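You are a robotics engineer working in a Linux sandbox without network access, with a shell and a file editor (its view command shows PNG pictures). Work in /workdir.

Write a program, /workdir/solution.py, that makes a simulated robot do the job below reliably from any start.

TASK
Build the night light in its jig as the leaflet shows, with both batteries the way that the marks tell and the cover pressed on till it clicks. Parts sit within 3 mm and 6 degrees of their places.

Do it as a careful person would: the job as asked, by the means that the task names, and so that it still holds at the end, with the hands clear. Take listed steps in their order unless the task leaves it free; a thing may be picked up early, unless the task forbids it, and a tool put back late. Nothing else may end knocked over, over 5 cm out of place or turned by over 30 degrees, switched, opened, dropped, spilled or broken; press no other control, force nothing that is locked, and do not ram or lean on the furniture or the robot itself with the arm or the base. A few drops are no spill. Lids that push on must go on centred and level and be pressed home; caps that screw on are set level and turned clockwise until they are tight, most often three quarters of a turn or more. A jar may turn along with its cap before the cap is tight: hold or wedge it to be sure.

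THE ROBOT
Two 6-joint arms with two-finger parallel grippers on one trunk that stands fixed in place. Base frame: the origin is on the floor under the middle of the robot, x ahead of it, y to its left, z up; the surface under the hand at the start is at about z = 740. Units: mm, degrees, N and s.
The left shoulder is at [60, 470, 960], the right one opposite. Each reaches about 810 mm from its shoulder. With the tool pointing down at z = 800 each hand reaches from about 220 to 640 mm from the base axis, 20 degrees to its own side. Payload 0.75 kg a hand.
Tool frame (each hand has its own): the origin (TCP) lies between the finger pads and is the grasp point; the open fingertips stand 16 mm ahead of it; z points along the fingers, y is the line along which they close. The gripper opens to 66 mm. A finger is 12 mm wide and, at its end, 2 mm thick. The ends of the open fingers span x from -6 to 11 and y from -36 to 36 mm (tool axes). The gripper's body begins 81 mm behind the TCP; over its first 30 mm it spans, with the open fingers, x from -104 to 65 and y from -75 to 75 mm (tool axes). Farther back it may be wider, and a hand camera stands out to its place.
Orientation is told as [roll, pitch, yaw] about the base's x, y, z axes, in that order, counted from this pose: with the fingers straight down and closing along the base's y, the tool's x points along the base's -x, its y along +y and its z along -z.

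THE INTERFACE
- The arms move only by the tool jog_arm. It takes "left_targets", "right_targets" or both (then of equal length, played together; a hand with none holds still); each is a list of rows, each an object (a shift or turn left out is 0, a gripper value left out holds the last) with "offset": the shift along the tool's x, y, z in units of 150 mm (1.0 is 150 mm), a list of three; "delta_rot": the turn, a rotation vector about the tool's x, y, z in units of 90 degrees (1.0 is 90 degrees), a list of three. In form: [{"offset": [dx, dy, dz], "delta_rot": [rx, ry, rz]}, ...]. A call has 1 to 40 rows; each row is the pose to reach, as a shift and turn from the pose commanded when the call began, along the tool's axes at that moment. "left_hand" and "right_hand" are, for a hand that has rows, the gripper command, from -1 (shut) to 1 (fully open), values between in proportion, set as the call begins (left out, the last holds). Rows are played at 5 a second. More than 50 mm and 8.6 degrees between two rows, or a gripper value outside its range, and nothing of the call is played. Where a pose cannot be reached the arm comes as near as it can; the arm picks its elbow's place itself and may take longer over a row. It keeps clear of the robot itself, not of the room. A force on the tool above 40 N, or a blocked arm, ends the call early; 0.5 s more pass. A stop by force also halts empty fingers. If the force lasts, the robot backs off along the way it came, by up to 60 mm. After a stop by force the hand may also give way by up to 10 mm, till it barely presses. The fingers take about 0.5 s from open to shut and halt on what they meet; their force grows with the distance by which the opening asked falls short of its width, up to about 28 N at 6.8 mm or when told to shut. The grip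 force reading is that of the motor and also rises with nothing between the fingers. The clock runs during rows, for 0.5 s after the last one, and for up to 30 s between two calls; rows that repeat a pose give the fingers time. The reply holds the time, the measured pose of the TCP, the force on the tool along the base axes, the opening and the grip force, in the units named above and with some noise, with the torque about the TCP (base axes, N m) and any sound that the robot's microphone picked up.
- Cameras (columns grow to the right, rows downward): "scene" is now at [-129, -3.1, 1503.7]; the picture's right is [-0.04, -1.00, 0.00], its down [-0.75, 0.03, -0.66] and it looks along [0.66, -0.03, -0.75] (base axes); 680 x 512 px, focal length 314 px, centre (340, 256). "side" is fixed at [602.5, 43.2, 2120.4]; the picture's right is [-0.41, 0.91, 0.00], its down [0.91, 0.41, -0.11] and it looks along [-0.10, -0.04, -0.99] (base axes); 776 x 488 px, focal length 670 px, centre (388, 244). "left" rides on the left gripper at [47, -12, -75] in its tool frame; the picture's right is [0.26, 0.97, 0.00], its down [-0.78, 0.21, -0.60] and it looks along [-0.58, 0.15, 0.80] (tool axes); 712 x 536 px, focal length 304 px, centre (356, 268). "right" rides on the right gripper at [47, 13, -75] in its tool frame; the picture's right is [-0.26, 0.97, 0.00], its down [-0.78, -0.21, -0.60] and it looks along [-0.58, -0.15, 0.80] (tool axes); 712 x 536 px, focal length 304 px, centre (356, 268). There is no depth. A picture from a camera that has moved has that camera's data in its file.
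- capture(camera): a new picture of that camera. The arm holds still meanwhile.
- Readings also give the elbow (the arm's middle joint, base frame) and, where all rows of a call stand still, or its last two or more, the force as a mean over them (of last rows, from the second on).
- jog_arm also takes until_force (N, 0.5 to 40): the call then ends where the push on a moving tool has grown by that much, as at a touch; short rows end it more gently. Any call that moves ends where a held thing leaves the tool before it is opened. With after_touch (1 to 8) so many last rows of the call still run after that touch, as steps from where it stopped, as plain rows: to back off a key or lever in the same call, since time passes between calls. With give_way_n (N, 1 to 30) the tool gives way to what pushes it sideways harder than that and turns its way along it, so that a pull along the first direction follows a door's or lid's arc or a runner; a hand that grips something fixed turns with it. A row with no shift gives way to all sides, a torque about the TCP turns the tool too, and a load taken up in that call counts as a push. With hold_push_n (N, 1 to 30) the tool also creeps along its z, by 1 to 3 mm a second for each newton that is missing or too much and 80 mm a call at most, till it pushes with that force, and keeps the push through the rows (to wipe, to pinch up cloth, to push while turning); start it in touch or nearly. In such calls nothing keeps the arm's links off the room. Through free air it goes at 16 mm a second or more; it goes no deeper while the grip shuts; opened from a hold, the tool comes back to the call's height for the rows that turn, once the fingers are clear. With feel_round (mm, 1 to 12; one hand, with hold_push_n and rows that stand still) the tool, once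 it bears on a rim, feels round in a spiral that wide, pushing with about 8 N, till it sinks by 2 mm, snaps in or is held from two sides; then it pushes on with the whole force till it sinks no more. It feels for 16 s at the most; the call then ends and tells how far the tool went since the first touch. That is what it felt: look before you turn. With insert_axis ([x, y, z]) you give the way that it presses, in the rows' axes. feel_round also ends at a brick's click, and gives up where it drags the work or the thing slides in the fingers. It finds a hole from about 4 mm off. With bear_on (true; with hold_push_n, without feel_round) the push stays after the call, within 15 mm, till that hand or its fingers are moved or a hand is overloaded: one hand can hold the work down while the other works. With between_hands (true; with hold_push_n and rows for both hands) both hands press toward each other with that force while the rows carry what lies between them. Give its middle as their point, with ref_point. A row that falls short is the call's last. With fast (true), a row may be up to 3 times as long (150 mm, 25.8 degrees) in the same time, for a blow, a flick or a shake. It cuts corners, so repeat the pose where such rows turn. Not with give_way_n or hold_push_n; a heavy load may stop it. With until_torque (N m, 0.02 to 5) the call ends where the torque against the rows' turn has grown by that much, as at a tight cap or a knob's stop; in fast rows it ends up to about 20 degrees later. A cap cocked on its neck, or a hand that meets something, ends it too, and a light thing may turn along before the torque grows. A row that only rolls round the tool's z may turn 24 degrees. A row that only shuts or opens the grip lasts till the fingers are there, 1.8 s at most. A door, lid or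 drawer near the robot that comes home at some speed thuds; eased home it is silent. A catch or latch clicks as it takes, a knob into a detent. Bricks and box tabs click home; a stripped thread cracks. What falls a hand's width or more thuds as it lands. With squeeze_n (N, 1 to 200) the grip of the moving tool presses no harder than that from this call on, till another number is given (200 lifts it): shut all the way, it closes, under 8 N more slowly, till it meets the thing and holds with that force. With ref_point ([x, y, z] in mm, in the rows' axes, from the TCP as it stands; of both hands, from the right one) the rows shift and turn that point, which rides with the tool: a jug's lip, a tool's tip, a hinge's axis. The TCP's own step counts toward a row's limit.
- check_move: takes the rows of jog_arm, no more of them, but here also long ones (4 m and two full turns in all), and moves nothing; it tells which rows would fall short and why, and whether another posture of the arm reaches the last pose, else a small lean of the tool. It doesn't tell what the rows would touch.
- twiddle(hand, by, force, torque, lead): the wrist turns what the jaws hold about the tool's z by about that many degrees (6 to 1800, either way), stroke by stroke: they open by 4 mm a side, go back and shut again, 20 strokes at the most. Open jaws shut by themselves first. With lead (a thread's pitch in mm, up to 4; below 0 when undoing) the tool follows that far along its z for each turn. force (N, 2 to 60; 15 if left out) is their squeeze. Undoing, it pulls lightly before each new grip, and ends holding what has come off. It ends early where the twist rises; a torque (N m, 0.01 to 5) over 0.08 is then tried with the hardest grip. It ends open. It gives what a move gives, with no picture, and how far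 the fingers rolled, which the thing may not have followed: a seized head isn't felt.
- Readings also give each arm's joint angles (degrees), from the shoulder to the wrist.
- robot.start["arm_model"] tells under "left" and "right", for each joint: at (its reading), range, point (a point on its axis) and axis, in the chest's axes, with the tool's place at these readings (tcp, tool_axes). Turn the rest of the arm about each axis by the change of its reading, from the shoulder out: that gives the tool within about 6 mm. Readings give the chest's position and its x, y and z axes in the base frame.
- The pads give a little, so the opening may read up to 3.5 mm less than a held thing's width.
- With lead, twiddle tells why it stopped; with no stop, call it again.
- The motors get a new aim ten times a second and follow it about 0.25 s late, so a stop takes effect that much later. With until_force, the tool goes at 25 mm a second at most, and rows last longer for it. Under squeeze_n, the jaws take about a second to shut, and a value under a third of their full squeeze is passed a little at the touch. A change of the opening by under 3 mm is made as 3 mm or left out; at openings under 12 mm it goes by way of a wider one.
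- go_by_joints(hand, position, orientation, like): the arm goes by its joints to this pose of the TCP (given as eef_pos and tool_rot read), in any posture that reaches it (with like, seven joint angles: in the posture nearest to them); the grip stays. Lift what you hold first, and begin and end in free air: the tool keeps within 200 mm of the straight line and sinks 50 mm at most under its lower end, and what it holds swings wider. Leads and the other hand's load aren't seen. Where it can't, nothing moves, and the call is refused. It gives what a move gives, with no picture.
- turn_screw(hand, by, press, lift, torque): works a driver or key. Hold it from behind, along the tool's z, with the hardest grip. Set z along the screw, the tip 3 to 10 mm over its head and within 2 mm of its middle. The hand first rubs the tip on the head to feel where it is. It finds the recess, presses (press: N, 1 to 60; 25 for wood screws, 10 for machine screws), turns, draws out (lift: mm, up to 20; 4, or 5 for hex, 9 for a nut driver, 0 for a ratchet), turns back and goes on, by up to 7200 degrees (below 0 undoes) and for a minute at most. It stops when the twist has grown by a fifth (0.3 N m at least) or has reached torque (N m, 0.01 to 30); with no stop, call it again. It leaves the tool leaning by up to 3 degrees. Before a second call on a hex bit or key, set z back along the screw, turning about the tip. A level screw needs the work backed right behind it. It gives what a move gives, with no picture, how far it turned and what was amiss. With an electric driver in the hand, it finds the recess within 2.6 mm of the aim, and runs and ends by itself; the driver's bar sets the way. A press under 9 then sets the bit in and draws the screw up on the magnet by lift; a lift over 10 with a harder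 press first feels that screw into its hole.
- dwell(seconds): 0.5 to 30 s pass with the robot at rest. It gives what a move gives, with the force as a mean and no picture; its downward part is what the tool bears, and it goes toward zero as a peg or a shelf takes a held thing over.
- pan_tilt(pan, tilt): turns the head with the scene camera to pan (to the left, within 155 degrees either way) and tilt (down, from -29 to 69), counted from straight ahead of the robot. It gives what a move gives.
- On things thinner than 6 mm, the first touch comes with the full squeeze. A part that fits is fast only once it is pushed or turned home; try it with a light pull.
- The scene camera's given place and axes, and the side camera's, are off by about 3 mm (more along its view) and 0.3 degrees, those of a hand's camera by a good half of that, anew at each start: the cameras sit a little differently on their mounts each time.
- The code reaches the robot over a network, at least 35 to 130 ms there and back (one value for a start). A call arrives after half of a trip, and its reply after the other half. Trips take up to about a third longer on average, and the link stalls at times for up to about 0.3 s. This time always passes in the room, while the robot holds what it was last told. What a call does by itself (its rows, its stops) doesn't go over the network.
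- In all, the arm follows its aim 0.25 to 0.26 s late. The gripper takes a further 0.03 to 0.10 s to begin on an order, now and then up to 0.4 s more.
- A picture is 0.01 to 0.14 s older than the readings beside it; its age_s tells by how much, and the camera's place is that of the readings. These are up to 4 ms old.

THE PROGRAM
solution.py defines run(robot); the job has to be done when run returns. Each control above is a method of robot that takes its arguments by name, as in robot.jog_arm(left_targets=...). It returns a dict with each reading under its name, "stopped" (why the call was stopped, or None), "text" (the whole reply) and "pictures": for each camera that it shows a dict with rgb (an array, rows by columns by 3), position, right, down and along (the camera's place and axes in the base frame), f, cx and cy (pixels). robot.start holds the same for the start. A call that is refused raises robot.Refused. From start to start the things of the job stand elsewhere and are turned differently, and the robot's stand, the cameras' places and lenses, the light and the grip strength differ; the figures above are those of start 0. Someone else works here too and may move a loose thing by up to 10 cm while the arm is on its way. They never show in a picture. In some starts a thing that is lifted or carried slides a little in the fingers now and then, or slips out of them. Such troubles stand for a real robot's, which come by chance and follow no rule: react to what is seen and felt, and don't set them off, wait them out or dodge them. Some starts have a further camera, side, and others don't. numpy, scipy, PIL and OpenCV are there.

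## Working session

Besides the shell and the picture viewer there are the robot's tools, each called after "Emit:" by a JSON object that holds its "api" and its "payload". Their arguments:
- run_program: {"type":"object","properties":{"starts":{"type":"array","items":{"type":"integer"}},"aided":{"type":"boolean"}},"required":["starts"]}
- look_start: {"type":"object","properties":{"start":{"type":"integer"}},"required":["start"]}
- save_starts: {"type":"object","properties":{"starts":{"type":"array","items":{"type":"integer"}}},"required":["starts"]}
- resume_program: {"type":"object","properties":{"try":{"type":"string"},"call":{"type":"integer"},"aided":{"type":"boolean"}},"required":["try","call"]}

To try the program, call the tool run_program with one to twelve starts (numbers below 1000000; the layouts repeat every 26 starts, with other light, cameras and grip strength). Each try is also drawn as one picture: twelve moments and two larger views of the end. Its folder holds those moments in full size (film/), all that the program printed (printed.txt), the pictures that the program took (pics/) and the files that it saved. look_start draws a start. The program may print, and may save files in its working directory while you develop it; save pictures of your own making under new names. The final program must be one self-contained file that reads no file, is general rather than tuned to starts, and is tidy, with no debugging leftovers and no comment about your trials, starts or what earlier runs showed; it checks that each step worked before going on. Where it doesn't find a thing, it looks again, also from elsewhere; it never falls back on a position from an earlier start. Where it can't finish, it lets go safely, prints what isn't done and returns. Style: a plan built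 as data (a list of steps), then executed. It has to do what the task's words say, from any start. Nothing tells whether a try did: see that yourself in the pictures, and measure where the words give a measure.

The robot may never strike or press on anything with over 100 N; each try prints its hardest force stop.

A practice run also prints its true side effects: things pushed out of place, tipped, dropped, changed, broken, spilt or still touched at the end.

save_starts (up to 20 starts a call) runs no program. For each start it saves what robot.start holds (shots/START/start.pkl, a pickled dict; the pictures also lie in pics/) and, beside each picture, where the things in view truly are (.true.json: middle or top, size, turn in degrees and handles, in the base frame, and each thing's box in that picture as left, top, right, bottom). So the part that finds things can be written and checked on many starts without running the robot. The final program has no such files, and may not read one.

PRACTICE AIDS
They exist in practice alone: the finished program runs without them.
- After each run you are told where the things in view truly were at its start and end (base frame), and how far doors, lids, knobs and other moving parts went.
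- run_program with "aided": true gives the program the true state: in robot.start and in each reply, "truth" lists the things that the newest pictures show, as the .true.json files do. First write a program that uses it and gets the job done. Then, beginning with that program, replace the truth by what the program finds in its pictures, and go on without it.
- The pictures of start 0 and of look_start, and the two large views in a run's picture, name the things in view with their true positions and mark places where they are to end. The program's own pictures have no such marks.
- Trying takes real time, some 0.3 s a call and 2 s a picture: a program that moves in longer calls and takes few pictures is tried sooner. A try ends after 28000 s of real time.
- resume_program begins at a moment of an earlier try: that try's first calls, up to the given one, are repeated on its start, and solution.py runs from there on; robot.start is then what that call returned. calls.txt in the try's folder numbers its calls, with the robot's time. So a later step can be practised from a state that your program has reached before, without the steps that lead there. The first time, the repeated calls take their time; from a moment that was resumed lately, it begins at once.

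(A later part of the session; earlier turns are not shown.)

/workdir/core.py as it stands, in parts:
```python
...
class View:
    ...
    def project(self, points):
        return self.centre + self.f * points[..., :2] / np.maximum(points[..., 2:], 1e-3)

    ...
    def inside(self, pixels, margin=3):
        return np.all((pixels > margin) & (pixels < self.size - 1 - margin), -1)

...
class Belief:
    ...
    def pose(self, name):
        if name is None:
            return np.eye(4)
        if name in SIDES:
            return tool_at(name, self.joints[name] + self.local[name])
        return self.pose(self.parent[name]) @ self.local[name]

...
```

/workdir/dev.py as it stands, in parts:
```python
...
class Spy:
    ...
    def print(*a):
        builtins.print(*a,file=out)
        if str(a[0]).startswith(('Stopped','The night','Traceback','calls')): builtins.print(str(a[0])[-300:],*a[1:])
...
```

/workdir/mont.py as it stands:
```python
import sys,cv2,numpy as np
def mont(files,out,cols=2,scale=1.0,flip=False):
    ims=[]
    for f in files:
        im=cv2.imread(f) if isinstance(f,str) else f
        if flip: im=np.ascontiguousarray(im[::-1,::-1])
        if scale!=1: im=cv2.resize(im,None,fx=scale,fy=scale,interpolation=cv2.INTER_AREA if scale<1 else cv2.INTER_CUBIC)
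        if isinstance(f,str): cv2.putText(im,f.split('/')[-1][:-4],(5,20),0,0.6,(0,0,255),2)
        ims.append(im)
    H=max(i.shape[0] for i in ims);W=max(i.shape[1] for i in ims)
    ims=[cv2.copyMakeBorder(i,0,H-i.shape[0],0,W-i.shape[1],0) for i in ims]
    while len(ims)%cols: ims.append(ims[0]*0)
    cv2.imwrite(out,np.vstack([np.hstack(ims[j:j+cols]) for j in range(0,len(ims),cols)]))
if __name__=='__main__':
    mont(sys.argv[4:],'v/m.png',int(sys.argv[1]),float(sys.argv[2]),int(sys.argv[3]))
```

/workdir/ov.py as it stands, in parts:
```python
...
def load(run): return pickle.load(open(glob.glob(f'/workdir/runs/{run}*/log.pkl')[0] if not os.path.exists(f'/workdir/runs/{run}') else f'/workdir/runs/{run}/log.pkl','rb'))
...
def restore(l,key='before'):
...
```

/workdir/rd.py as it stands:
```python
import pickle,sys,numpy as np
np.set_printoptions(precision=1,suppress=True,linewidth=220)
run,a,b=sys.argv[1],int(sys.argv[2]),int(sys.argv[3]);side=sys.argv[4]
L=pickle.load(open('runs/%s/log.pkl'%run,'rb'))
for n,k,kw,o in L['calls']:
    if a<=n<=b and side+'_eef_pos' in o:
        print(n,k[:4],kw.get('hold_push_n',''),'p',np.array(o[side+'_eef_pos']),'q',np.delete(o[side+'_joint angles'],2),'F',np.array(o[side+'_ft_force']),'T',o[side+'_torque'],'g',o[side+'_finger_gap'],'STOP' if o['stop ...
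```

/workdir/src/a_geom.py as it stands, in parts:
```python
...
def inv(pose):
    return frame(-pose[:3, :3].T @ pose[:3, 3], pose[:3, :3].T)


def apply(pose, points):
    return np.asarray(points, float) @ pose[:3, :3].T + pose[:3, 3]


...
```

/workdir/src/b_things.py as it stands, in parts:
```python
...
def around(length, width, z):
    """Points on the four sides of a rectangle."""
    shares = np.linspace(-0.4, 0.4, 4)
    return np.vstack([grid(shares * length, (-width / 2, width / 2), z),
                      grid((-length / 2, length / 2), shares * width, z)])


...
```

```bash
cd /workdir && sed -n '/== 6/,/== 7/p' runs/023_start76/dev.txt | cut -c1-150 | grep -v "TROUBLE\|stops so far" | head -24; sed -n '/== 6/,/== 7/p' runs/023_start76/dev.txt | cut -c1-150 | tail -52 | head -32;  python rd.py 023_start76 145 153 left; python ov.py 023_start76 44 45 46 47 48 49 cols=3 scale=0.9
```

```text
== 6 seat light bar #135
 - locate #135
   ~travel #136 left [531. 289. 849.] q [17. 30. 90. 14. 49. 69.]
 look 42 (#138) left
    ~42 light bar True 0.90 of 510 s2.9 moved [ 1.2 -0.  -0.4  0.  -0.3 -0.2] vs truth [ 3.9 -2.7  1.6] -0.4
    ~42 cover True 1.00 of 216 s1.7 moved [-0.6  0.1 -0.1  0.1  0.2 -0.1] vs truth [ 4.5 -3.2  0.8] -0.7
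   plan light bar left w36/47 cost 2.6 along -30 z -0 lean 32 cam up roll 3  (1 s)
 - pick #138
   ~travel #140 left [551. 300. 796.] q [ 8. 42. 83. 37. 54. 75.]
 look 43 (#141) left
    ~43 light bar True 1.00 of 669 s1.9 moved [ 0.6  0.2  0.3  0.1 -0.2  0.1] vs truth [ 4.1 -2.5  1.5] -0.3
   ~trim [  7.4   2.  -15.7  -0.5  -0.1  -0. ]
 look 44 (#143) left
    ~44 light bar True 1.00 of 661 s0.9 moved [ 0.1  0.1  0.   0.1 -0.1  0. ] vs truth [ 4.1 -2.5  1.4] -0.3
   ~trim [  8.5  -1.  -15.2   0.   -0.    0.1]
 look 45 (#145) left
    ~45 light bar True 1.00 of 676 s0.5 moved [ 0.1 -0.   0.   0.1 -0.   0. ] vs truth [ 4.1 -2.6  1.4] -0.3
   ~trim [ 2.1  0.9 -3.3 -0.5  0.  -0.1]
   gap 39.9 F 33.1 off plan [ 0.6  0.3 -0.8 -0.2 -0.  -0.1]
 - insert #150
 - insert #152
 - set_aside #154
 - lay_down #154
   misfit 45 over 1.3 beside 0.9 [ 0.1  0.5 -0.3  0.1  1.2  0.4] vs truth [ 4.5 -2.7  1.1] 0.0
 - release #222
 - locate #224
   ~travel #225 left [349.   8. 838.] q [58. 47. 59. -0. 74. -2.]
 look 52 (#227) left
    ~52 light bar True 1.00 of 356 s1.3 moved [-0.2  1.1 -1.3 -0.  -0.2  0.2] vs truth [ 2.9 -1.1  0.5] -0.7
   plan light bar right w36/47 cost 2.8 along 14 z 4 lean -36 cam up roll 0  (1 s)
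 - pick #227
   ~travel #229 left [ 418.  470. 1035.] q [ 0.  0. 95.  0. 85.  0.]
   ~travel #230 right [354. -22. 782.] q [45. 46. 82. 45. 53. 76.]
 look 53 (#231) right
    ~53 light bar True 1.00 of 460 s1.0 moved [ 0.5 -0.   0.5 -0.1  0.   0.1] vs truth [ 3.2 -1.   0.5] -0.6
   ~trim [ 11.4   0.9 -14.8  -0.2  -0.4   0.1]
 look 54 (#233) right
    ~54 light bar True 1.00 of 544 s0.8 moved [ 0.   0.   0.2 -0.   0.1  0. ] vs truth [ 3.3 -1.   0.6] -0.6
   ~trim [ 10.4   1.  -15.9  -0.   -0.2   0.1]
 look 55 (#235) right
    ~55 light bar True 1.00 of 542 s0.8 moved [-0.1 -0.1 -0.  -0.   0.   0. ] vs truth [ 3.3 -1.   0.5] -0.6
   ~trim [ 2.7  1.5 -3.4 -0.1 -0.1 -0.2]
   gap 34.8 F 32.8 off plan [ 0.7  0.  -1.2  0.  -0.  -0.3]
 - insert #240
   ~travel #241 right [545. -29. 818.] q [ 34.  61.  44.  35.  58. 110.]
   ~travel #242 left [539.  97. 853.] q [ 25.  48.  69.  56.  55. -15.]
 look 56 (#243) left
    ~56 light bar True 0.99 of 332 s0.3 moved [-0.1  0.2  0.6  0.1  0.2 -0.2] vs truth [ 2.8 -2.6  0.9] -0.7
 look 57 (#244) right
    ~57 light bar True 0.99 of 826 s1.4 moved [-0.6 -0.1  0.2 -0.  -0.2  0. ] vs truth [ 2.8 -2.3  0.9] -0.7
   ~trim [-0.6  2.6 21.6  0.4 -0.1 -0.3]
 look 58 (#246) left
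    ~58 light bar True 1.00 of 325 s0.9 moved [ 0.2  0.1  0.1  0.   0.1 -0. ] vs truth [ 2.4 -2.3  0.5] -0.6
 look 59 (#247) right
    ~59 light bar True 0.99 of 829 s0.6 moved [-0.   0.  -0.   0.  -0.1 -0. ] vs truth [ 2.4 -2.5  0.3] -0.6
   ~trim [ 1.3 -1.7 14.5 -0.3 -0.5  0.2]
146 jog_  p [548.4 301.1 772.6] q [ 7.8 45.  83.4 39.4 53.  69.8] F [-10.2   1.9   3.3] T [0.0, 0.07, 0.0] g 47.1  
147 jog_  p [551.1 301.6 767.7] q [ 7.8 45.5 83.5 39.9 51.8 69. ] F [-5.4  1.6  3. ] T [0.04, 0.11, -0.03] g 47.1  
148 jog_  p [550.6 301.3 767.6] q [ 7.8 45.5 83.5 40.  51.9 68.9] F [-7.4  2.5  4. ] T [-0.14, -0.06, 0.12] g 39.9  
149 jog_  p [550.1 301.1 768.1] q [ 8.1 45.3 83.4 38.6 51.8 70.4] F [ 5.  -1.3 -1.5] T [0.14, 1.08, -0.39] g 39.9 STOP 
150 go_b  p [550.2 301.1 768. ] q [ 8.1 45.4 83.4 38.7 51.8 70.4] F [ 3.6 -2.1 -3.2] T [0.09, 0.35, -0.15] g 39.9  
151 jog_  p [550.1 301.1 768.1] q [ 8.2 45.3 83.4 38.6 51.7 70.4] F [ 4.1  0.  -0.8] T [0.1, 1.3, -0.56] g 39.9 STOP 
152 go_b  p [550.2 301.1 768. ] q [ 8.2 45.3 83.4 38.7 51.7 70.4] F [ 0.3 -1.3 -2. ] T [0.05, 0.43, -0.2] g 39.9  
153 jog_  p [550.1 301.1 768.1] q [ 8.2 45.3 83.4 38.5 51.6 70.6] F [ 5.3 -0.5 -1.2] T [0.08, 1.25, -0.55] g 39.9 STOP 
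```

View /workdir/v/m.png

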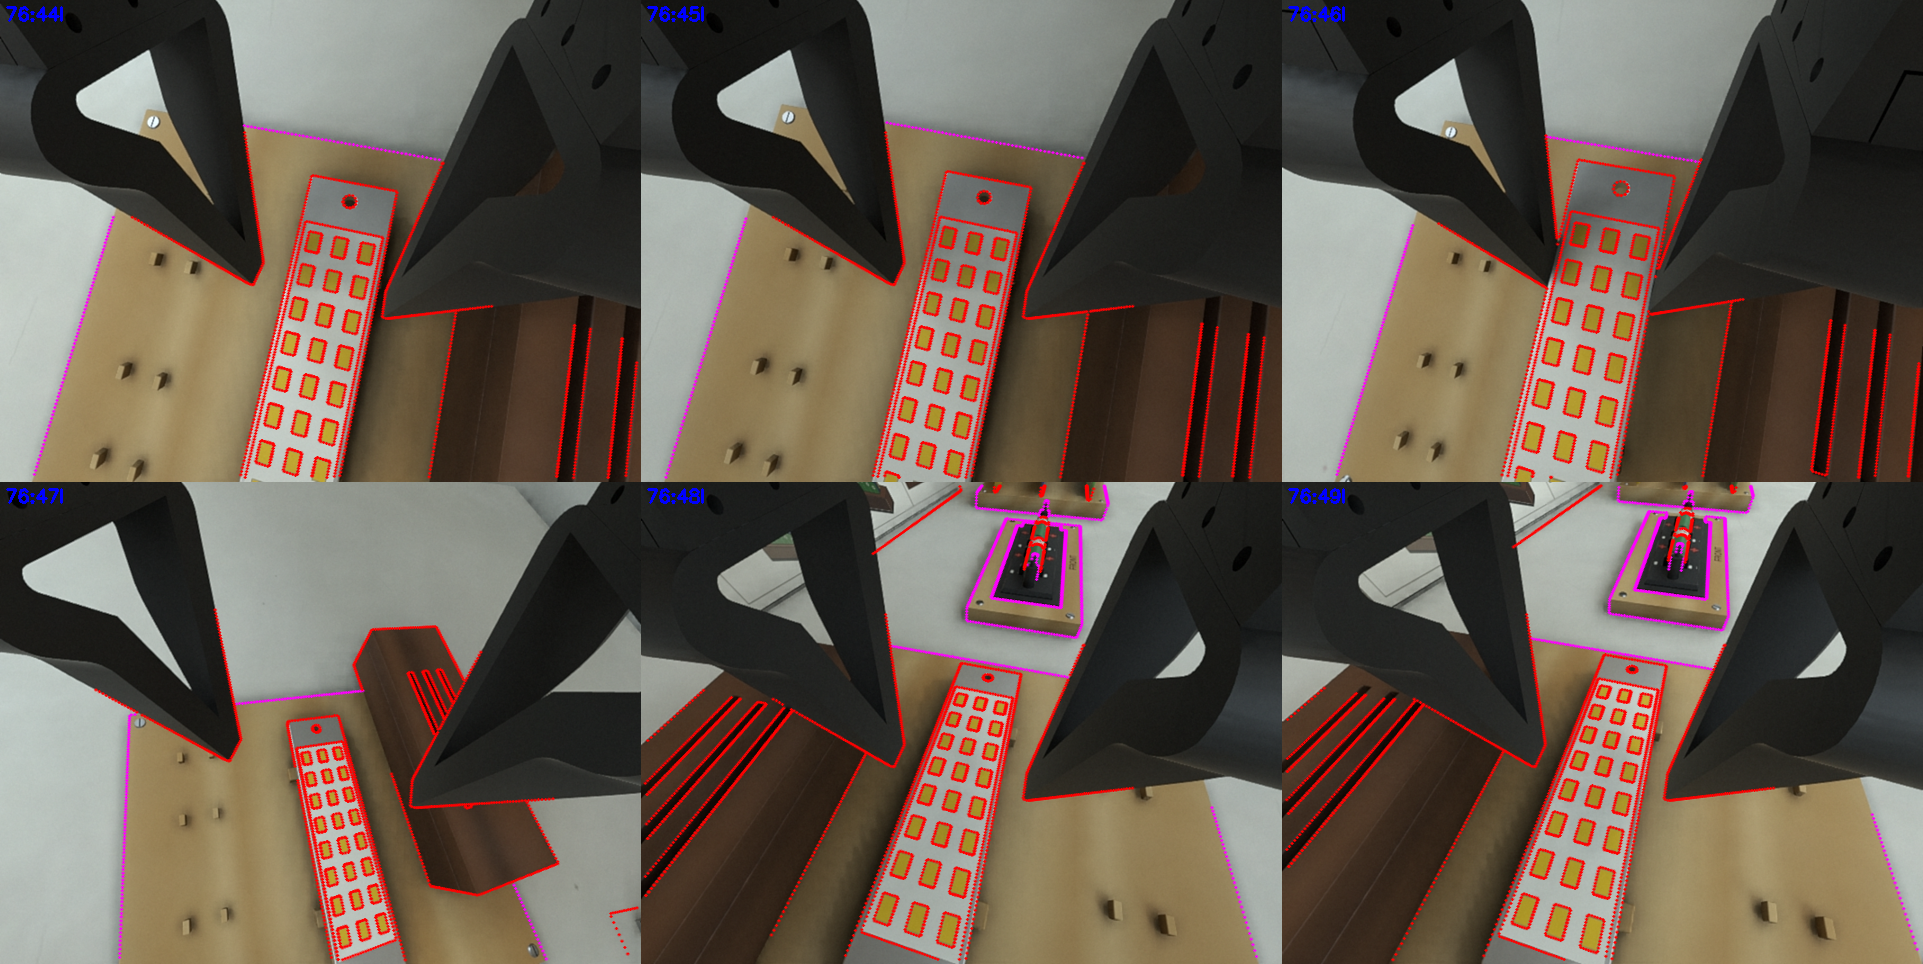

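```bash
cd /workdir && grep -A1 -B3 "stops so far" runs/023_start66/dev.txt runs/023_start65/dev.txt | cut -c1-170 | grep -v "look\|~[0-9]" | head -24; grep "plan light\|plan mount" runs/023_start6[56]/dev.txt; python rd.py 023_start65 237 243 right;  python rd.py 023_start66 138 142 left; python rd.py 023_start66 336 341 right; sed -n '/^PAINTS/,/^PAINT /p' src/a_geom.py; python - <<'E'
from ov import *
for run,side,idx in (('023_start62','right',(7,8,26,30)),('023_start62','left',(3,4,21)),('023_start64','right',(7,8))):
  L=load(run)['looks']
  for i in idx:
    l=L[i];e,v,p=restore(l,'after');side=l['side']
    pts=around(190,74,12);cam=e.belief.pose(side+' camera');px=v.project(apply(inv(cam)@e.belief.pose('jig'),pts));px=px[v.inside(px)].astype(int)
    print(run,i,side,v.white,'wood',np.median(p['rgb'][px[:,1],px[:,0]],0),'pct',np.percentile(p['rgb'].reshape(-1,3)[:,1],(5,20,50,70,90)))
E
```

```text
runs/023_start66/dev.txt-    ?45 light bar True 1.00 of 565 s6.3 / 1.00 of 565 s3.1 moved [-12.9  -0.   -2.8  -0.2  -4.7   0. ] vs truth [0.8 7.2 0.8] 0.8
runs/023_start66/dev.txt-   ~trim [-0.6  0.2 16.6  0.1 -0.1 -0.1]
runs/023_start66/dev.txt:   !#140 jog_arm  stops so far: 1, the hardest at 40 N stopped in row 8 (left hand): the force on the tool passed its limit at 40 N (the readings
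runs/023_start66/dev.txt-   TROUBLE #140 the left arm was stopped: stopped in row 8 (left hand): the force on the tool passed its limit at 40 N (the readings are from aft
--
runs/023_start66/dev.txt-   misfit 81 over 1.6 beside 0.5 [ 0.3 -0.2  1.1 -0.  -0.3 -0. ] vs truth [-0.4 12.6  0.2] 1.1
runs/023_start66/dev.txt:   !#247 jog_arm 24 heard: snap stops so far: 1, the hardest at 40 N
runs/023_start66/dev.txt-   pushed (10, 17, 24, 30) True moved [-1.6  3.3 -7.5]
--
runs/023_start66/dev.txt-   ~trim [ 4.4  1.6 -5.4 -0.3 -0.2 -0. ]
runs/023_start66/dev.txt-   gap 1.9 F 32.7 off plan [-0.4  0.  -0.1  0.  -0.2  0. ]
runs/023_start66/dev.txt:   !#339 jog_arm  stops so far: 2, the hardest at 40 N stopped in row 10 (right hand): the force on the tool passed its limit at 40 N (the readin
runs/023_start66/dev.txt-   TROUBLE #339 the right arm was stopped: stopped in row 10 (right hand): the force on the tool passed its limit at 40 N (the readings are from 
--
runs/023_start65/dev.txt-   ~trim [ 4.8 -0.2 -3.3  0.4  0.1 -0. ]
runs/023_start65/dev.txt-   gap 2.0 F 29.8 off plan [ 0.8  0.  -0.4  0.  -0.1  0. ]
runs/023_start65/dev.txt:   !#241 jog_arm  stops so far: 1, the hardest at 40 N stopped in row 8 (right hand): the force on the tool passed its limit at 40 N (the reading
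runs/023_start65/dev.txt-   TROUBLE #241 the right arm was stopped: stopped in row 8 (right hand): the force on the tool passed its limit at 40 N (the readings are from a
runs/023_start65/dev.txt:   plan light bar left w36/42 cost 3.1 along -15 z 2 lean 21 cam up roll 3  (2 s)
runs/023_start65/dev.txt:   plan mountain pane right w3/20 cost 2.2 along 7 z 67 lean -54 cam up roll 0  (0 s)
runs/023_start66/dev.txt:   plan light bar left w36/47 cost 1.9 along 1 z 3 lean 18 cam up roll 0 REST [400. -60.] -90 (14 s)
runs/023_start66/dev.txt:   plan light bar right w36/47 cost 9.6 along 53 z 5 lean -42 cam down roll 0  (3 s)
runs/023_start66/dev.txt:   plan mountain pane right w3/20 cost 3.2 along 17 z 68 lean -54 cam up roll 0  (0 s)
238 jog_  p [ 537.9 -222.2  819. ] q [10.9 43.4 87.3 66.3 56.7 52.9] F [-6.7 -2.3  4.3] T [-0.04, 0.07, 0.06] g 20.3  
239 jog_  p [ 538.6 -222.3  812.2] q [10.9 44.2 87.4 67.  56.1 52.1] F [-6.7 -1.1  3.1] T [-0.03, 0.07, 0.05] g 20.3  
240 jog_  p [ 539.3 -222.6  812.4] q [10.9 44.2 87.3 67.1 56.  51.8] F [-4.7 -1.5  3.4] T [-0.02, 0.07, 0.05] g 2.0  
241 jog_  p [ 538.9 -221.6  814.3] q [11.4 43.6 87.2 65.4 55.3 54.8] F [ 3.4  0.  -1. ] T [0.02, -0.05, 0.15] g 2.0 STOP 
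242 go_b  p [ 539.1 -221.7  814.3] q [11.3 43.6 87.2 65.4 55.2 54.6] F [ 3.1  0.5 -2.2] T [0.15, -0.02, 0.12] g 2.0  
243 jog_  p [535.6  32.6 904.8] q [ 36.1  58.2  39.7  50.   55.7 104. ] F [-14.6 -10.9   0.5] T [0.11, -0.02, -0.04] g 2.0  
139 jog_  p [394.5 -84.2 779.8] q [ 56.3  68.   30.7   9.1  66.9 145.3] F [-6.9  9.8  4. ] T [0.07, 0.05, -0.02] g 34.8  
140 jog_  p [398.6 -90.  788. ] q [ 56.3  67.9  29.8   9.1  66.1 145.5] F [ 5.7 -7.6 -0.5] T [0.06, 0.1, 0.04] g 34.8 STOP 
141 go_b  p [398.5 -90.4 792.6] q [ 56.3  67.7  29.3   9.1  66.7 145.4] F [-4.6  6.3  0.4] T [-0.08, -0.03, 0.0] g 34.8  
142 jog_  p [392.7 -83.6 788.7] q [ 57.4  63.6  38.1   5.8  61.9 146.3] F [ 13.3 -17.7  -3.7] T [0.06, 0.1, -0.02] g 34.8  
336 jog_  p [ 651.2 -352.2  822.7] q [-0.2 63.7 37.3 37.6 80.9 75.8] F [3.5 0.  2.4] T [-0.07, 0.15, -0.01] g 20.2  
337 jog_  p [ 650.1 -351.7  816.3] q [-0.2 64.1 37.8 37.8 80.5 75.2] F [3.7 0.8 2.9] T [-0.06, 0.14, 0.01] g 20.2  
338 jog_  p [ 651.3 -351.2  816.2] q [-0.3 64.2 37.8 38.1 80.2 75.1] F [ 0.  -0.3  4.1] T [-0.17, 0.06, -0.03] g 1.9  
339 jog_  p [ 650.  -346.3  826.6] q [ 0.6 64.4 34.8 36.4 82.9 79.1] F [-14.2   0.2  -0.1] T [-0.04, -0.19, 0.02] g 2.2 STOP 
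340 go_b  p [ 651.1 -346.6  827.2] q [ 0.6 64.3 34.8 36.2 82.7 79. ] F [ 8.9  0.7 -0.6] T [0.02, 0.04, 0.06] g 1.9  
341 jog_  p [ 592.4 -104.7  900.8] q [ 25.   59.6  30.   33.3  76.4 104.9] F [-15.7  -6.9  -1.4] T [-0.14, 0.0, 0.08] g 1.9  
PAINTS = {
    "table": ((0.85, 0.85, 0.85), 0.45, 0.045),
    "wood": ((0.82, 0.63, 0.37), 0.45, 0.045),
    "black": ((0.19, 0.19, 0.20), 0.55, 0.05),
    "red": ((0.95, 0.33, 0.26), 0.5, 0.12),
    "white": ((0.95, 0.95, 0.95), 0.4, 0.05),
    "metal": ((0.62, 0.60, 0.60), 0.6, 0.05),
    "brown": ((0.48, 0.32, 0.25), 0.5, 0.045),
    "slot": ((0.10, 0.08, 0.06), 0.6, 0.08),
    "cell": ((0.17, 0.46, 0.28), 0.55, 0.07),
    "led": ((0.98, 0.80, 0.25), 0.35, 0.09),
    "green": ((0.30, 0.56, 0.26), 0.5, 0.06),
    "blue": ((0.22, 0.38, 0.75), 0.5, 0.08),
    "yellow": ((0.95, 0.77, 0.18), 0.45, 0.06),
    "glow": ((1.05, 1.02, 0.94), 0.1, 0.013),
    "steel": ((0.67, 0.61, 0.56), 0.16, 0.02),
    "paper": ((0.95, 0.95, 0.95), 0.14, 0.03),
    "finger": ((0.19, 0.19, 0.19), 0.7, 0.05),
    "unknown": ((0.5, 0.5, 0.5), 1e3, 1e3),
}
PAINT = {name: index for index, name in enumerate(PAINTS)}
023_start62 7 right [255. 255. 255.] wood [254.5 254.  228.5] pct [ 73.  95. 254. 255. 255.]
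023_start62 8 right [255. 255. 255.] wood [255. 255. 233.] pct [ 82.  96. 254. 255. 255.]
023_start62 26 right [255. 255. 255.] wood [255.  254.  240.5] pct [106. 130. 254. 255. 255.]
023_start62 30 left [134. 133. 128.] wood [111.  95.  62.] pct [ 15.  21.  75. 113. 139.]
023_start62 3 left [134. 133. 128.] wood [126. 102.  67.] pct [ 16.  23. 104. 136. 151.]
023_start62 4 left [134. 133. 128.] wood [116.  94.  58.] pct [ 15.  21.  93. 131. 149.]
023_start62 21 left [134. 133. 128.] wood [118.  93.  60.] pct [ 19.  26. 107. 145. 152.]
023_start64 7 right [207. 203. 192.] wood [166.5 138.5  93.5] pct [ 26.  36. 132. 162. 187.]
023_start64 8 right [207. 203. 192.] wood [171.5 139.   93. ] pct [ 27.  36. 139. 170. 197.]
```

```bash
cd /workdir && ls && wc -l src/*.py && cat build.py && cat src/a_geom.py src/b_things.py
```

```text
an11.py
an11b.py
an14.py
an4.py
an_f.py
an_g.py
an_h.py
an_n.py
an_s.py
an_t.py
base.py
build.py
core.py
dev.py
e1.py
e2.py
ed.py
exp.py
lg.py
mont.py
offline.py
old
ov.py
pics
plot.py
rd.py
runs
sh.sh
shots
sm.sh
solution.py
src
start0
sur.pkl
t1.py
t2.py
t3.py
t_all.sh
t_dbg.py
t_hunt.py
t_ns.py
t_plan.py
t_r.py
t_share.py
t_sur.py
t_v.py
tv.pkl
v
view_starts.py
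vis.py
  188 src/a_geom.py
  178 src/b_things.py
  197 src/c_vision.py
  227 src/d_arms.py
  101 src/e_belief.py
  248 src/f_eyes.py
  276 src/g_planner.py
   90 src/h_hands.py
  383 src/i_builder.py
 1888 total
import sys,glob
s=''.join(open(f).read() for f in sorted(glob.glob('/workdir/src/*.py')))
open('/workdir/core.py','w').write(s)
if len(sys.argv)>1:
    if sys.argv[1]!='final': s+='\n\nDEV=dict(%s)\n'%','.join(sys.argv[2:])+open('/workdir/dev.py').read()
    open('/workdir/solution.py','w').write(s)
"""Builds the night light: two batteries, the light bar, the cover and three panes, in the leaflet's order.

The head camera finds the things roughly. The hand cameras then match shape models to the edges that they
see, and one Kalman filter holds the poses of all things together with the errors of both arms. While one
hand sets a part, the other hand's camera watches from the far side.
"""
from collections import Counter
from dataclasses import dataclass
from functools import lru_cache, partial
from itertools import permutations, product
from operator import attrgetter, itemgetter
from types import SimpleNamespace

import cv2
import numpy as np
from scipy.spatial.transform import Rotation

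# ---------------------------------------------------------------- geometry (mm, degrees)

X, Y, Z = np.eye(3)


def turn(vector):
    return Rotation.from_rotvec(vector, degrees=True).as_matrix()


def frame(position=(0, 0, 0), axes=np.eye(3)):
    pose = np.eye(4)
    pose[:3, :3], pose[:3, 3] = axes, position
    return pose


def inv(pose):
    return frame(-pose[:3, :3].T @ pose[:3, 3], pose[:3, :3].T)


def apply(pose, points):
    return np.asarray(points, float) @ pose[:3, :3].T + pose[:3, 3]


def to_twist(pose):
    return np.r_[pose[:3, 3], Rotation.from_matrix(pose[:3, :3]).as_rotvec(degrees=True)]


def from_twist(twist):
    return frame(twist[:3], turn(twist[3:]))


def swing(axis, degrees):
    """Turns about the x, y or z axis (0, 1, 2) for any array of angles."""
    angle = np.radians(degrees)
    pose = np.tile(np.eye(4), np.shape(angle) + (1, 1))
    i, j = (axis + 1) % 3, (axis + 2) % 3
    pose[..., i, i] = pose[..., j, j] = np.cos(angle)
    pose[..., j, i], pose[..., i, j] = np.sin(angle), -np.sin(angle)
    return pose


def placed(x, y, z, yaw=0.0):
    return frame((x, y, z)) @ swing(2, yaw)


def raised(pose, rise):
    return frame(rise * Z) @ pose


def adjoint(pose):
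    """Carries a small twist from a frame to the one in which that frame's pose is given."""
    axes = pose[:3, :3]
    return np.block([[axes, np.radians(np.cross(pose[:3, 3], axes.T).T)], [np.zeros((3, 3)), axes]])


def spread(*deviations):
    return np.diag(np.square(deviations, dtype=float))


def unit(vector):
    return vector / np.maximum(np.linalg.norm(vector, axis=-1, keepdims=True), 1e-12)


def apart(a, b):
    """Distance and angle between two poses."""
    twist = to_twist(inv(a) @ b)
    return np.linalg.norm(twist[:3]), np.linalg.norm(twist[3:])


def heading(pose):
    return np.degrees(np.arctan2(pose[1, 0], pose[0, 0]))


# ---------------------------------------------------------------- shapes

# Colours as shares of the table's white, and how far brightness (as a logarithm) and hue may stray.
PAINTS = {
    "table": ((0.85, 0.85, 0.85), 0.45, 0.045),
    "wood": ((0.82, 0.63, 0.37), 0.45, 0.045),
    "black": ((0.19, 0.19, 0.20), 0.55, 0.05),
    "red": ((0.95, 0.33, 0.26), 0.5, 0.12),
    "white": ((0.95, 0.95, 0.95), 0.4, 0.05),
    "metal": ((0.62, 0.60, 0.60), 0.6, 0.05),
    "brown": ((0.48, 0.32, 0.25), 0.5, 0.045),
    "slot": ((0.10, 0.08, 0.06), 0.6, 0.08),
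    "cell": ((0.17, 0.46, 0.28), 0.55, 0.07),
    "led": ((0.98, 0.80, 0.25), 0.35, 0.09),
    "green": ((0.30, 0.56, 0.26), 0.5, 0.06),
    "blue": ((0.22, 0.38, 0.75), 0.5, 0.08),
    "yellow": ((0.95, 0.77, 0.18), 0.45, 0.06),
    "glow": ((1.05, 1.02, 0.94), 0.1, 0.013),
    "steel": ((0.67, 0.61, 0.56), 0.16, 0.02),
    "paper": ((0.95, 0.95, 0.95), 0.14, 0.03),
    "finger": ((0.19, 0.19, 0.19), 0.7, 0.05),
    "unknown": ((0.5, 0.5, 0.5), 1e3, 1e3),
}
PAINT = {name: index for index, name in enumerate(PAINTS)}


class Solid:
    """A convex body between two rings of corners."""

    def __init__(self, low, high, paint, traced=True):
        n = len(low)
        self.corners = np.vstack([low, high]).astype(float)
        self.paint, self.traced = PAINT[paint], traced
        low, high = self.corners[:n], self.corners[n:]
        i, j = np.arange(n), (np.arange(n) + 1) % n
        caps = [np.cross(ring, ring[j]).sum(0) for ring in (low, high)]
        normals = unit(np.vstack([np.cross(high[j] - low, high - low[j]), caps]))
        anchors = np.vstack([(low + low[j] + high + high[j]) / 4, low[0], high[0]])
        self.centre = self.corners.mean(0)
        self.radius = np.linalg.norm(self.corners - self.centre, axis=1).max()
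        self.normals = normals * np.sign(np.sum(normals * (anchors - self.centre), 1))[:, None]
        self.offsets = (self.normals @ self.corners.T).max(1)
        self.edges = self.corners[np.vstack([np.c_[i, j], np.c_[i, j] + n, np.c_[i, i + n]])]
        self.faces = np.vstack([np.c_[i, i * 0 + n], np.c_[i, i * 0 + n + 1], np.c_[(i - 1) % n, i]])

    def cast(self, origin, rays):
        """How far along each unit ray the solid begins."""
        slope = rays @ self.normals.T
        reach = (self.offsets - self.normals @ origin) / np.where(np.abs(slope) < 1e-12, 1e-12, slope)
        enter = np.where(slope < 0, reach, 0).max(1)
        leave = np.where(slope >= 0, reach, np.inf).min(1)
        return np.where(enter < leave, enter, np.inf)

    def outline(self, eye):
        """The edges that may show from the eye: contours and sharp creases."""
        front = (self.normals @ eye > self.offsets)[self.faces]
        sharp = np.sum(self.normals[self.faces[:, 0]] * self.normals[self.faces[:, 1]], 1) < 0.8
        return np.flatnonzero((front[:, 0] != front[:, 1]) | (front.all(1) & sharp))

    def clearance(self, points):
        """A lower bound of each point's distance; below zero inside."""
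        return (points @ self.normals.T - self.offsets).max(-1)


def prism(outline, axis, start, end, paint, traced=True):
    rings = [np.insert(np.asarray(outline, float), axis, level, axis=1) for level in (start, end)]
    return Solid(*rings, paint, traced)


def box(x, y, length, width, bottom, top, paint, traced=True):
    outline = np.array([[-1, -1], [1, -1], [1, 1], [-1, 1]]) * [length / 2, width / 2] + [x, y]
    return prism(outline, 2, bottom, top, paint, traced)


def mark(x, y, length, width, level, paint):
    return box(x, y, length, width, level - 0.02, level + 0.02, paint)


def circle(a, b, radius, corners=12):
    angles = np.arange(corners) * 2 * np.pi / corners
    return np.c_[a + radius * np.cos(angles), b + radius * np.sin(angles)]


def cast(scene, eye, rays):
    """Distance and paint of what each ray meets first in a list of (solids, pose)."""
    depth, paint = np.full(len(rays), np.inf), np.full(len(rays), PAINT["unknown"])
    for solids, pose in scene:
        origin, local = apply(inv(pose), eye), rays @ pose[:3, :3]
        towards = np.array([solid.centre for solid in solids]) - origin
        slack = np.sum(towards ** 2, 1) - np.array([solid.radius for solid in solids]) ** 2
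        near = (towards @ local.T > np.sqrt(np.maximum(slack, 0))[:, None]) | (slack <= 0)[:, None]
        for solid, chosen in zip(solids, near):
            chosen = np.flatnonzero(chosen)
            if len(chosen):
                distance = solid.cast(origin, local[chosen])
                first = distance < depth[chosen]
                depth[chosen[first]], paint[chosen[first]] = distance[first], solid.paint
    return depth, paint


# ---------------------------------------------------------------- the things of the job
# Each has x along its length, -y to its front and z up from its underside (a battery: from its axis).

TABLE_TOP = 740.0
WORK_AREA = (250, 900, -520, 560)


@dataclass
class Kind:
    solids: list            # what the cameras see
    hull: list              # what the arms keep clear of
    signs: tuple = ()       # for the search: (paint, whether it is there, points)
    yaws: tuple = ()        # the turns that the search tries
    pitch: float = 8.0      # the search's grid
    blur: float = 0.0       # detail finer than this is averaged for the search
    level: float = 0.0      # its usual height over the table
    holds: tuple = ()       # where the fingertips may go: (x, y, z, turn about z, width, cost)
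    margins: tuple = ()     # how much wider than that the fingers may open: (mm, cost)
    slants: tuple = ()      # how the hand may be rolled against it for a whole carry: (degrees, cost)
    picks: tuple = ()       # how the hand may be turned against it at a pick: (poses, costs)
    puts: tuple = ()        # how it may be turned against its seat at a put
    two_ended: bool = True  # whether it is the same when turned end for end
    echoes: tuple = ()      # shifts that lay most of its pattern on itself
    sight: tuple = (0.35, 1, -0.75)  # the way from the right in which the other hand watches it go into its seat
    entry: float = 0.0      # how far over its seat it first meets the guides
    caught: float = 0.0     # how far over its seat the guides surely have it
    astray: float = 3.5     # how far beside its seat they surely don't
    headroom: float = 0.0   # the rise that frees it from its seat, and the open fingers from it
    presses: tuple = ()     # like holds: where the fingertips may press it home
    forces: tuple = ()      # the forces to try for that, through the grip and then with the fingertips


def grid(xs, ys, z):
    return np.array(list(product(xs, ys, [z])), float)


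def around(length, width, z):
    """Points on the four sides of a rectangle."""
    shares = np.linspace(-0.4, 0.4, 4)
    return np.vstack([grid(shares * length, (-width / 2, width / 2), z),
                      grid((-length / 2, length / 2), shares * width, z)])


def either_way(angles):
    return [(0, 0.0)] + [(sign * angle, cost) for angle, cost in angles for sign in (-1, 1)]


def stances(rolls=(), ends=((0, 0.0),), pivot=0.0, edge=0.0):
    """Turns end for end, and rolls about the length at the height pivot, each as (degrees, cost).

    They lift the part so that a point which lies edge to its side does not sink.
    """
    poses, costs = [], []
    for (end, end_cost), (roll, roll_cost) in product(ends, either_way(rolls)):
        poses.append(placed(0, 0, pivot + edge * np.sin(np.radians(abs(roll))), end) @ swing(0, roll) @ frame(-pivot * Z))
        costs.append(end_cost + roll_cost)
    return np.array(poses), np.array(costs)


def jig_kind():
    rim = [box(0, side * 36.73, 209.5, 16.25, 0, 12, "wood") for side in (-1, 1)]
    rim += [box(side * 95.13, 0, 19.25, 57.2, 0, 12, "wood") for side in (-1, 1)]
    chassis = [box(0, 0, 157, 43, 4, 18, "black")]
    chassis += [prism(circle(x, 0, radius), 2, 18, top, "black")
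                for x in (-68, 68) for radius, top in ((5, 33), (1.9, 41.5))]
    chassis += [box(x, 0, 5.5, 13, 18, 29, "unknown", False) for x in (-57.8, 0, 57.8)]
    chassis += [box(x, y, 6, 3, 18, 25, "black", False) for x in (-48, -10, 10, 48) for y in (-8.8, 8.8)]
    signs = (("black", True, grid(np.linspace(-72, 72, 8), (-19, 19), 15)),
             ("wood", True, around(190, 74, 12)), ("wood", False, around(236, 116, 6)))
    return Kind(rim + [box(0, 0, 171, 57.2, 4, 12, "black")] + chassis,
                [box(0, 0, 210, 90, 0, 12, "wood")] + chassis, signs, FACING_ROBOT, 5)


def tray_kind():
    board = [box(0, 0, 199.5, 229.4, 0, 8, "wood")]
    fittings = [box(x, 0, 8, 40, 8, 16, "wood", False) for x in (-40, 40)]
    fittings += [box(x, y, 6, 4, 8, 13, "wood", False) for x in (-63, -26, 26, 63) for y in (-84, -65)]
    signs = (("wood", True, around(180, 210, 8)), ("wood", False, around(222, 254, 4)))
    return Kind(board + fittings, board + fittings, signs, FACING_ROBOT, 6)


def rack_kind():
    board = [box(0, 0, 140, 179.5, 0, 17.7, "wood")]
    front, side = range(-50, 51, 25), range(-70, 71, 35)
    signs = (("wood", True, np.vstack([grid((-64, 64), side, 18), grid(front, (-90,), 5), grid(front, (-90,), 11)])),
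             ("wood", False, np.vstack([grid((-85, 85), side, 6), grid(front, (-92, -96), 0)])),
             ("black", False, grid((-40, 0, 40), (-40, 0, 40), 18)))
    return Kind(board, board, signs, FACING_ROBOT, 6)


def leaflet_kind():
    def on_sheet(points):
        return np.array([(u, 0.446 * v, 0.895 * v) for u, v in points])
    stand = [prism([(-4, 0), (130, 270), (140, 270), (196, 0)], 0, -213, 213, "unknown", False)]
    ink = [(-170, 234), (-135, 222), (-100, 210), (-20, 222), (25, 208), (135, 210), (-150, 148), (-115, 138),
           (0, 120), (0, 152), (135, 120), (135, 148), (-133, 32), (-133, 62), (-15, 44), (18, 30), (3, 75),
           (85, 48), (135, 48), (185, 48)]
    blank = [(u, v) for u in (-186, -82, -50, 52, 88, 184) for v in (118, 150)]
    blank += [(u, v) for u in (-180, -90, -50, 52) for v in (30, 60)] + [(u, 290) for u in (20, 100, 180)]
    return Kind(stand, stand, (("paper", False, on_sheet(ink)), ("paper", True, on_sheet(blank))), FACING_ROBOT)


def battery_kind():
    solids = [prism(circle(0, 0, 7, 24), 0, -25, 9, "cell"), prism(circle(0, 0, 7, 24), 0, 9, 24, "white"),
              prism(circle(0, 0, 6.4), 0, -25.02, -24.98, "unknown", False)]
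    signs = (("cell", True, grid(np.linspace(-21, 5, 7), (-2, 2), 3)),
             ("cell", False, np.vstack([grid((-18, -8, 2), (-13, 13), 0), grid((-33, 17), (-3, 3), 0)])))
    holds = [(x, 0, z, 0, 14, (x / 9) ** 2 + cost) for x in range(-16, 17, 4) for z, cost in ((-4.8, 0), (-3, 1.5))]
    holds += [(0, y, z, 90, 50, 3 + abs(y) / 4 + cost) for y in (-3, 0, 3) for z, cost in ((-4.8, 0), (-3, 0.5))]
    rolls = ((6, 0.3), (12, 1.0), (18, 3), (25, 8), (33, 14))
    return Kind(solids, [prism(circle(0, 0, 7.1, 16), 0, -25, 25, "cell")], signs, tuple(range(0, 360, 10)), 2.5,
                level=7, holds=holds, margins=((11, 0), (6, 1.5)), picks=stances(rolls, edge=2),
                puts=stances(rolls, edge=7), two_ended=False, entry=11, caught=8, headroom=30,
                presses=[(x, 0, 6.5, 0, 5, (x / 6) ** 2) for x in (-8, -4, 0, 4, 8)], forces=((6, 11), (8, 14, 22, 30)))


def bar_kind():
    body = [box(0, 0, 152, 36, 0, 7, "metal")]
    face = [mark(0, 0, 112.5, 32.2, 7, "white")]
    face += [mark((i - 3.5) * 13.72 - 0.4, j * 10.88, 8.1, 5.4, 7.03, "led") for i in range(8) for j in (-1, 0, 1)]
    face += [prism(circle(x, 0, 2.8), 2, 6.98, 7.02, "unknown") for x in (-68, 68)]
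    signs = (("glow", True, grid(np.linspace(-46, 46, 7), (-7, 7), 7)), ("steel", True, grid((-66, 66), (-9, 0, 9), 7)),
             ("glow", False, around(134, 50, 7)))
    holds = [(x, 0, z, 0, 36, (x / 32) ** 2 + cost) for x in range(-56, 57, 8) for z, cost in ((-2, 0), (1.5, 0.5))]
    return Kind(body + face, body, signs, tuple(range(-180, 0, 6)), 4, blur=3.5, level=14, holds=holds,
                margins=((11, 0), (6, 1)), slants=((3, 1), (6, 5), (10, 12)), picks=stances(),
                puts=stances(((2, 2), (4, 9)), ((0, 0), (180, 3)), edge=18), echoes=(13.72 * X, 10.88 * Y),
                entry=9, caught=4, headroom=28)


def cover_kind():
    body = [box(0, 0, 170, 56, 0, 42.4, "brown")]
    slots = [mark(0, y, 91.7, 4, 42.4, "slot") for y in (-12, 0, 12)]
    signs = (("brown", True, grid(np.linspace(-74, 74, 8), (-20, 20), 40)),
             ("brown", False, np.vstack([around(236, 130, 22), around(210, 104, 22)])))
    holds = [(x, 0, z, 0, 56, (x / 36) ** 2 + cost) for x in range(-72, 73, 12) for z, cost in ((20, 0), (27, 0.7), (34, 3))]
    presses = [(x, 0, 42.4, yaw, 12 / np.cos(np.radians(yaw)) - 1, (x / 15) ** 2 + cost)
               for x in range(-30, 31, 10) for yaw, cost in either_way(((22, 0.5), (45, 1.5)))]
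    return Kind(body + slots, body, signs, tuple(range(0, 180, 6)), 6, level=3, holds=holds, margins=((10, 0),),
                slants=((4, 1.5), (8, 6), (13, 12), (18, 20), (23, 32)), picks=stances(),
                puts=stances(((2, 2), (4, 9)), ((0, 0), (180, 0)), edge=28), echoes=(12 * Y,),
                entry=4.2, caught=3.2, headroom=48,
                presses=presses, forces=((10, 17, 24, 30), (16, 24, 30, 30)))


def pane_kind(top_edge, paint):
    """A pane from its upper outline, counted from the shoulders over its tab."""
    top_edge = np.array(top_edge, float) + [0, TAB_DEPTH]
    solids = [prism(np.vstack([[[60, TAB_DEPTH], [-60, TAB_DEPTH]], top_edge]), 1, -1.5, 1.5, paint),
              prism([(-45, 0), (45, 0), (45, TAB_DEPTH), (-45, TAB_DEPTH)], 1, -1.5, 1.5, paint)]
    holds = [(x, 0, np.interp(x, *top_edge.T) - depth, 0, 3, (x / 30) ** 2 + (40 - depth) / 25)
             for x in range(-50, 51, 10) for depth in (16, 24, 32, 40) if np.interp(x, *top_edge.T) - depth > 22]
    return Kind(solids, solids, holds=holds, margins=((17, 0),), picks=stances(((2, 0.5), (4, 2), (6, 8)), pivot=6),
                puts=stances(((2, 2), (4, 8))), two_ended=False, sight=(1, 1, -0.8),
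                entry=TAB_DEPTH, caught=7, astray=6, headroom=50)


FACING_ROBOT = tuple(range(-126, -53, 3))
TAB_DEPTH = 12.0
BAYS = (-29, 29)
MARK_REACH, MARK_SIDE = 17.8, 14.7
BATTERIES = ("first battery", "second battery")
PANES = ("meadow pane", "mountain pane", "sun pane")
FIXTURES = ("jig", "tray", "rack")
RACK_SLOTS = [placed(0, y, 17.7 - TAB_DEPTH) for y in (-65, 0, 65)]
ROOM = [box(600, 0, 1200, 1800, TABLE_TOP - 30, TABLE_TOP, "table", False),
        box(0, 0, 380, 1100, 0, 835, "unknown", False)]


def make_kinds():
    arc = np.radians(np.linspace(180, 0, 25))
    return {"jig": jig_kind(), "tray": tray_kind(), "rack": rack_kind(), "leaflet": leaflet_kind(),
            "light bar": bar_kind(), "cover": cover_kind(), **dict.fromkeys(BATTERIES, battery_kind()),
            "meadow pane": pane_kind([(x, 48.1 - 16.3 * (x / 60) ** 2) for x in range(-60, 61, 12)], "green"),
            "mountain pane": pane_kind([(-60, 42.5), (-14, 81.2), (0, 86.1), (14, 81.2), (60, 42.5)], "blue"),
            "sun pane": pane_kind(np.c_[60 * np.cos(arc), 64.2 + 60 * np.sin(arc)], "yellow")}
```

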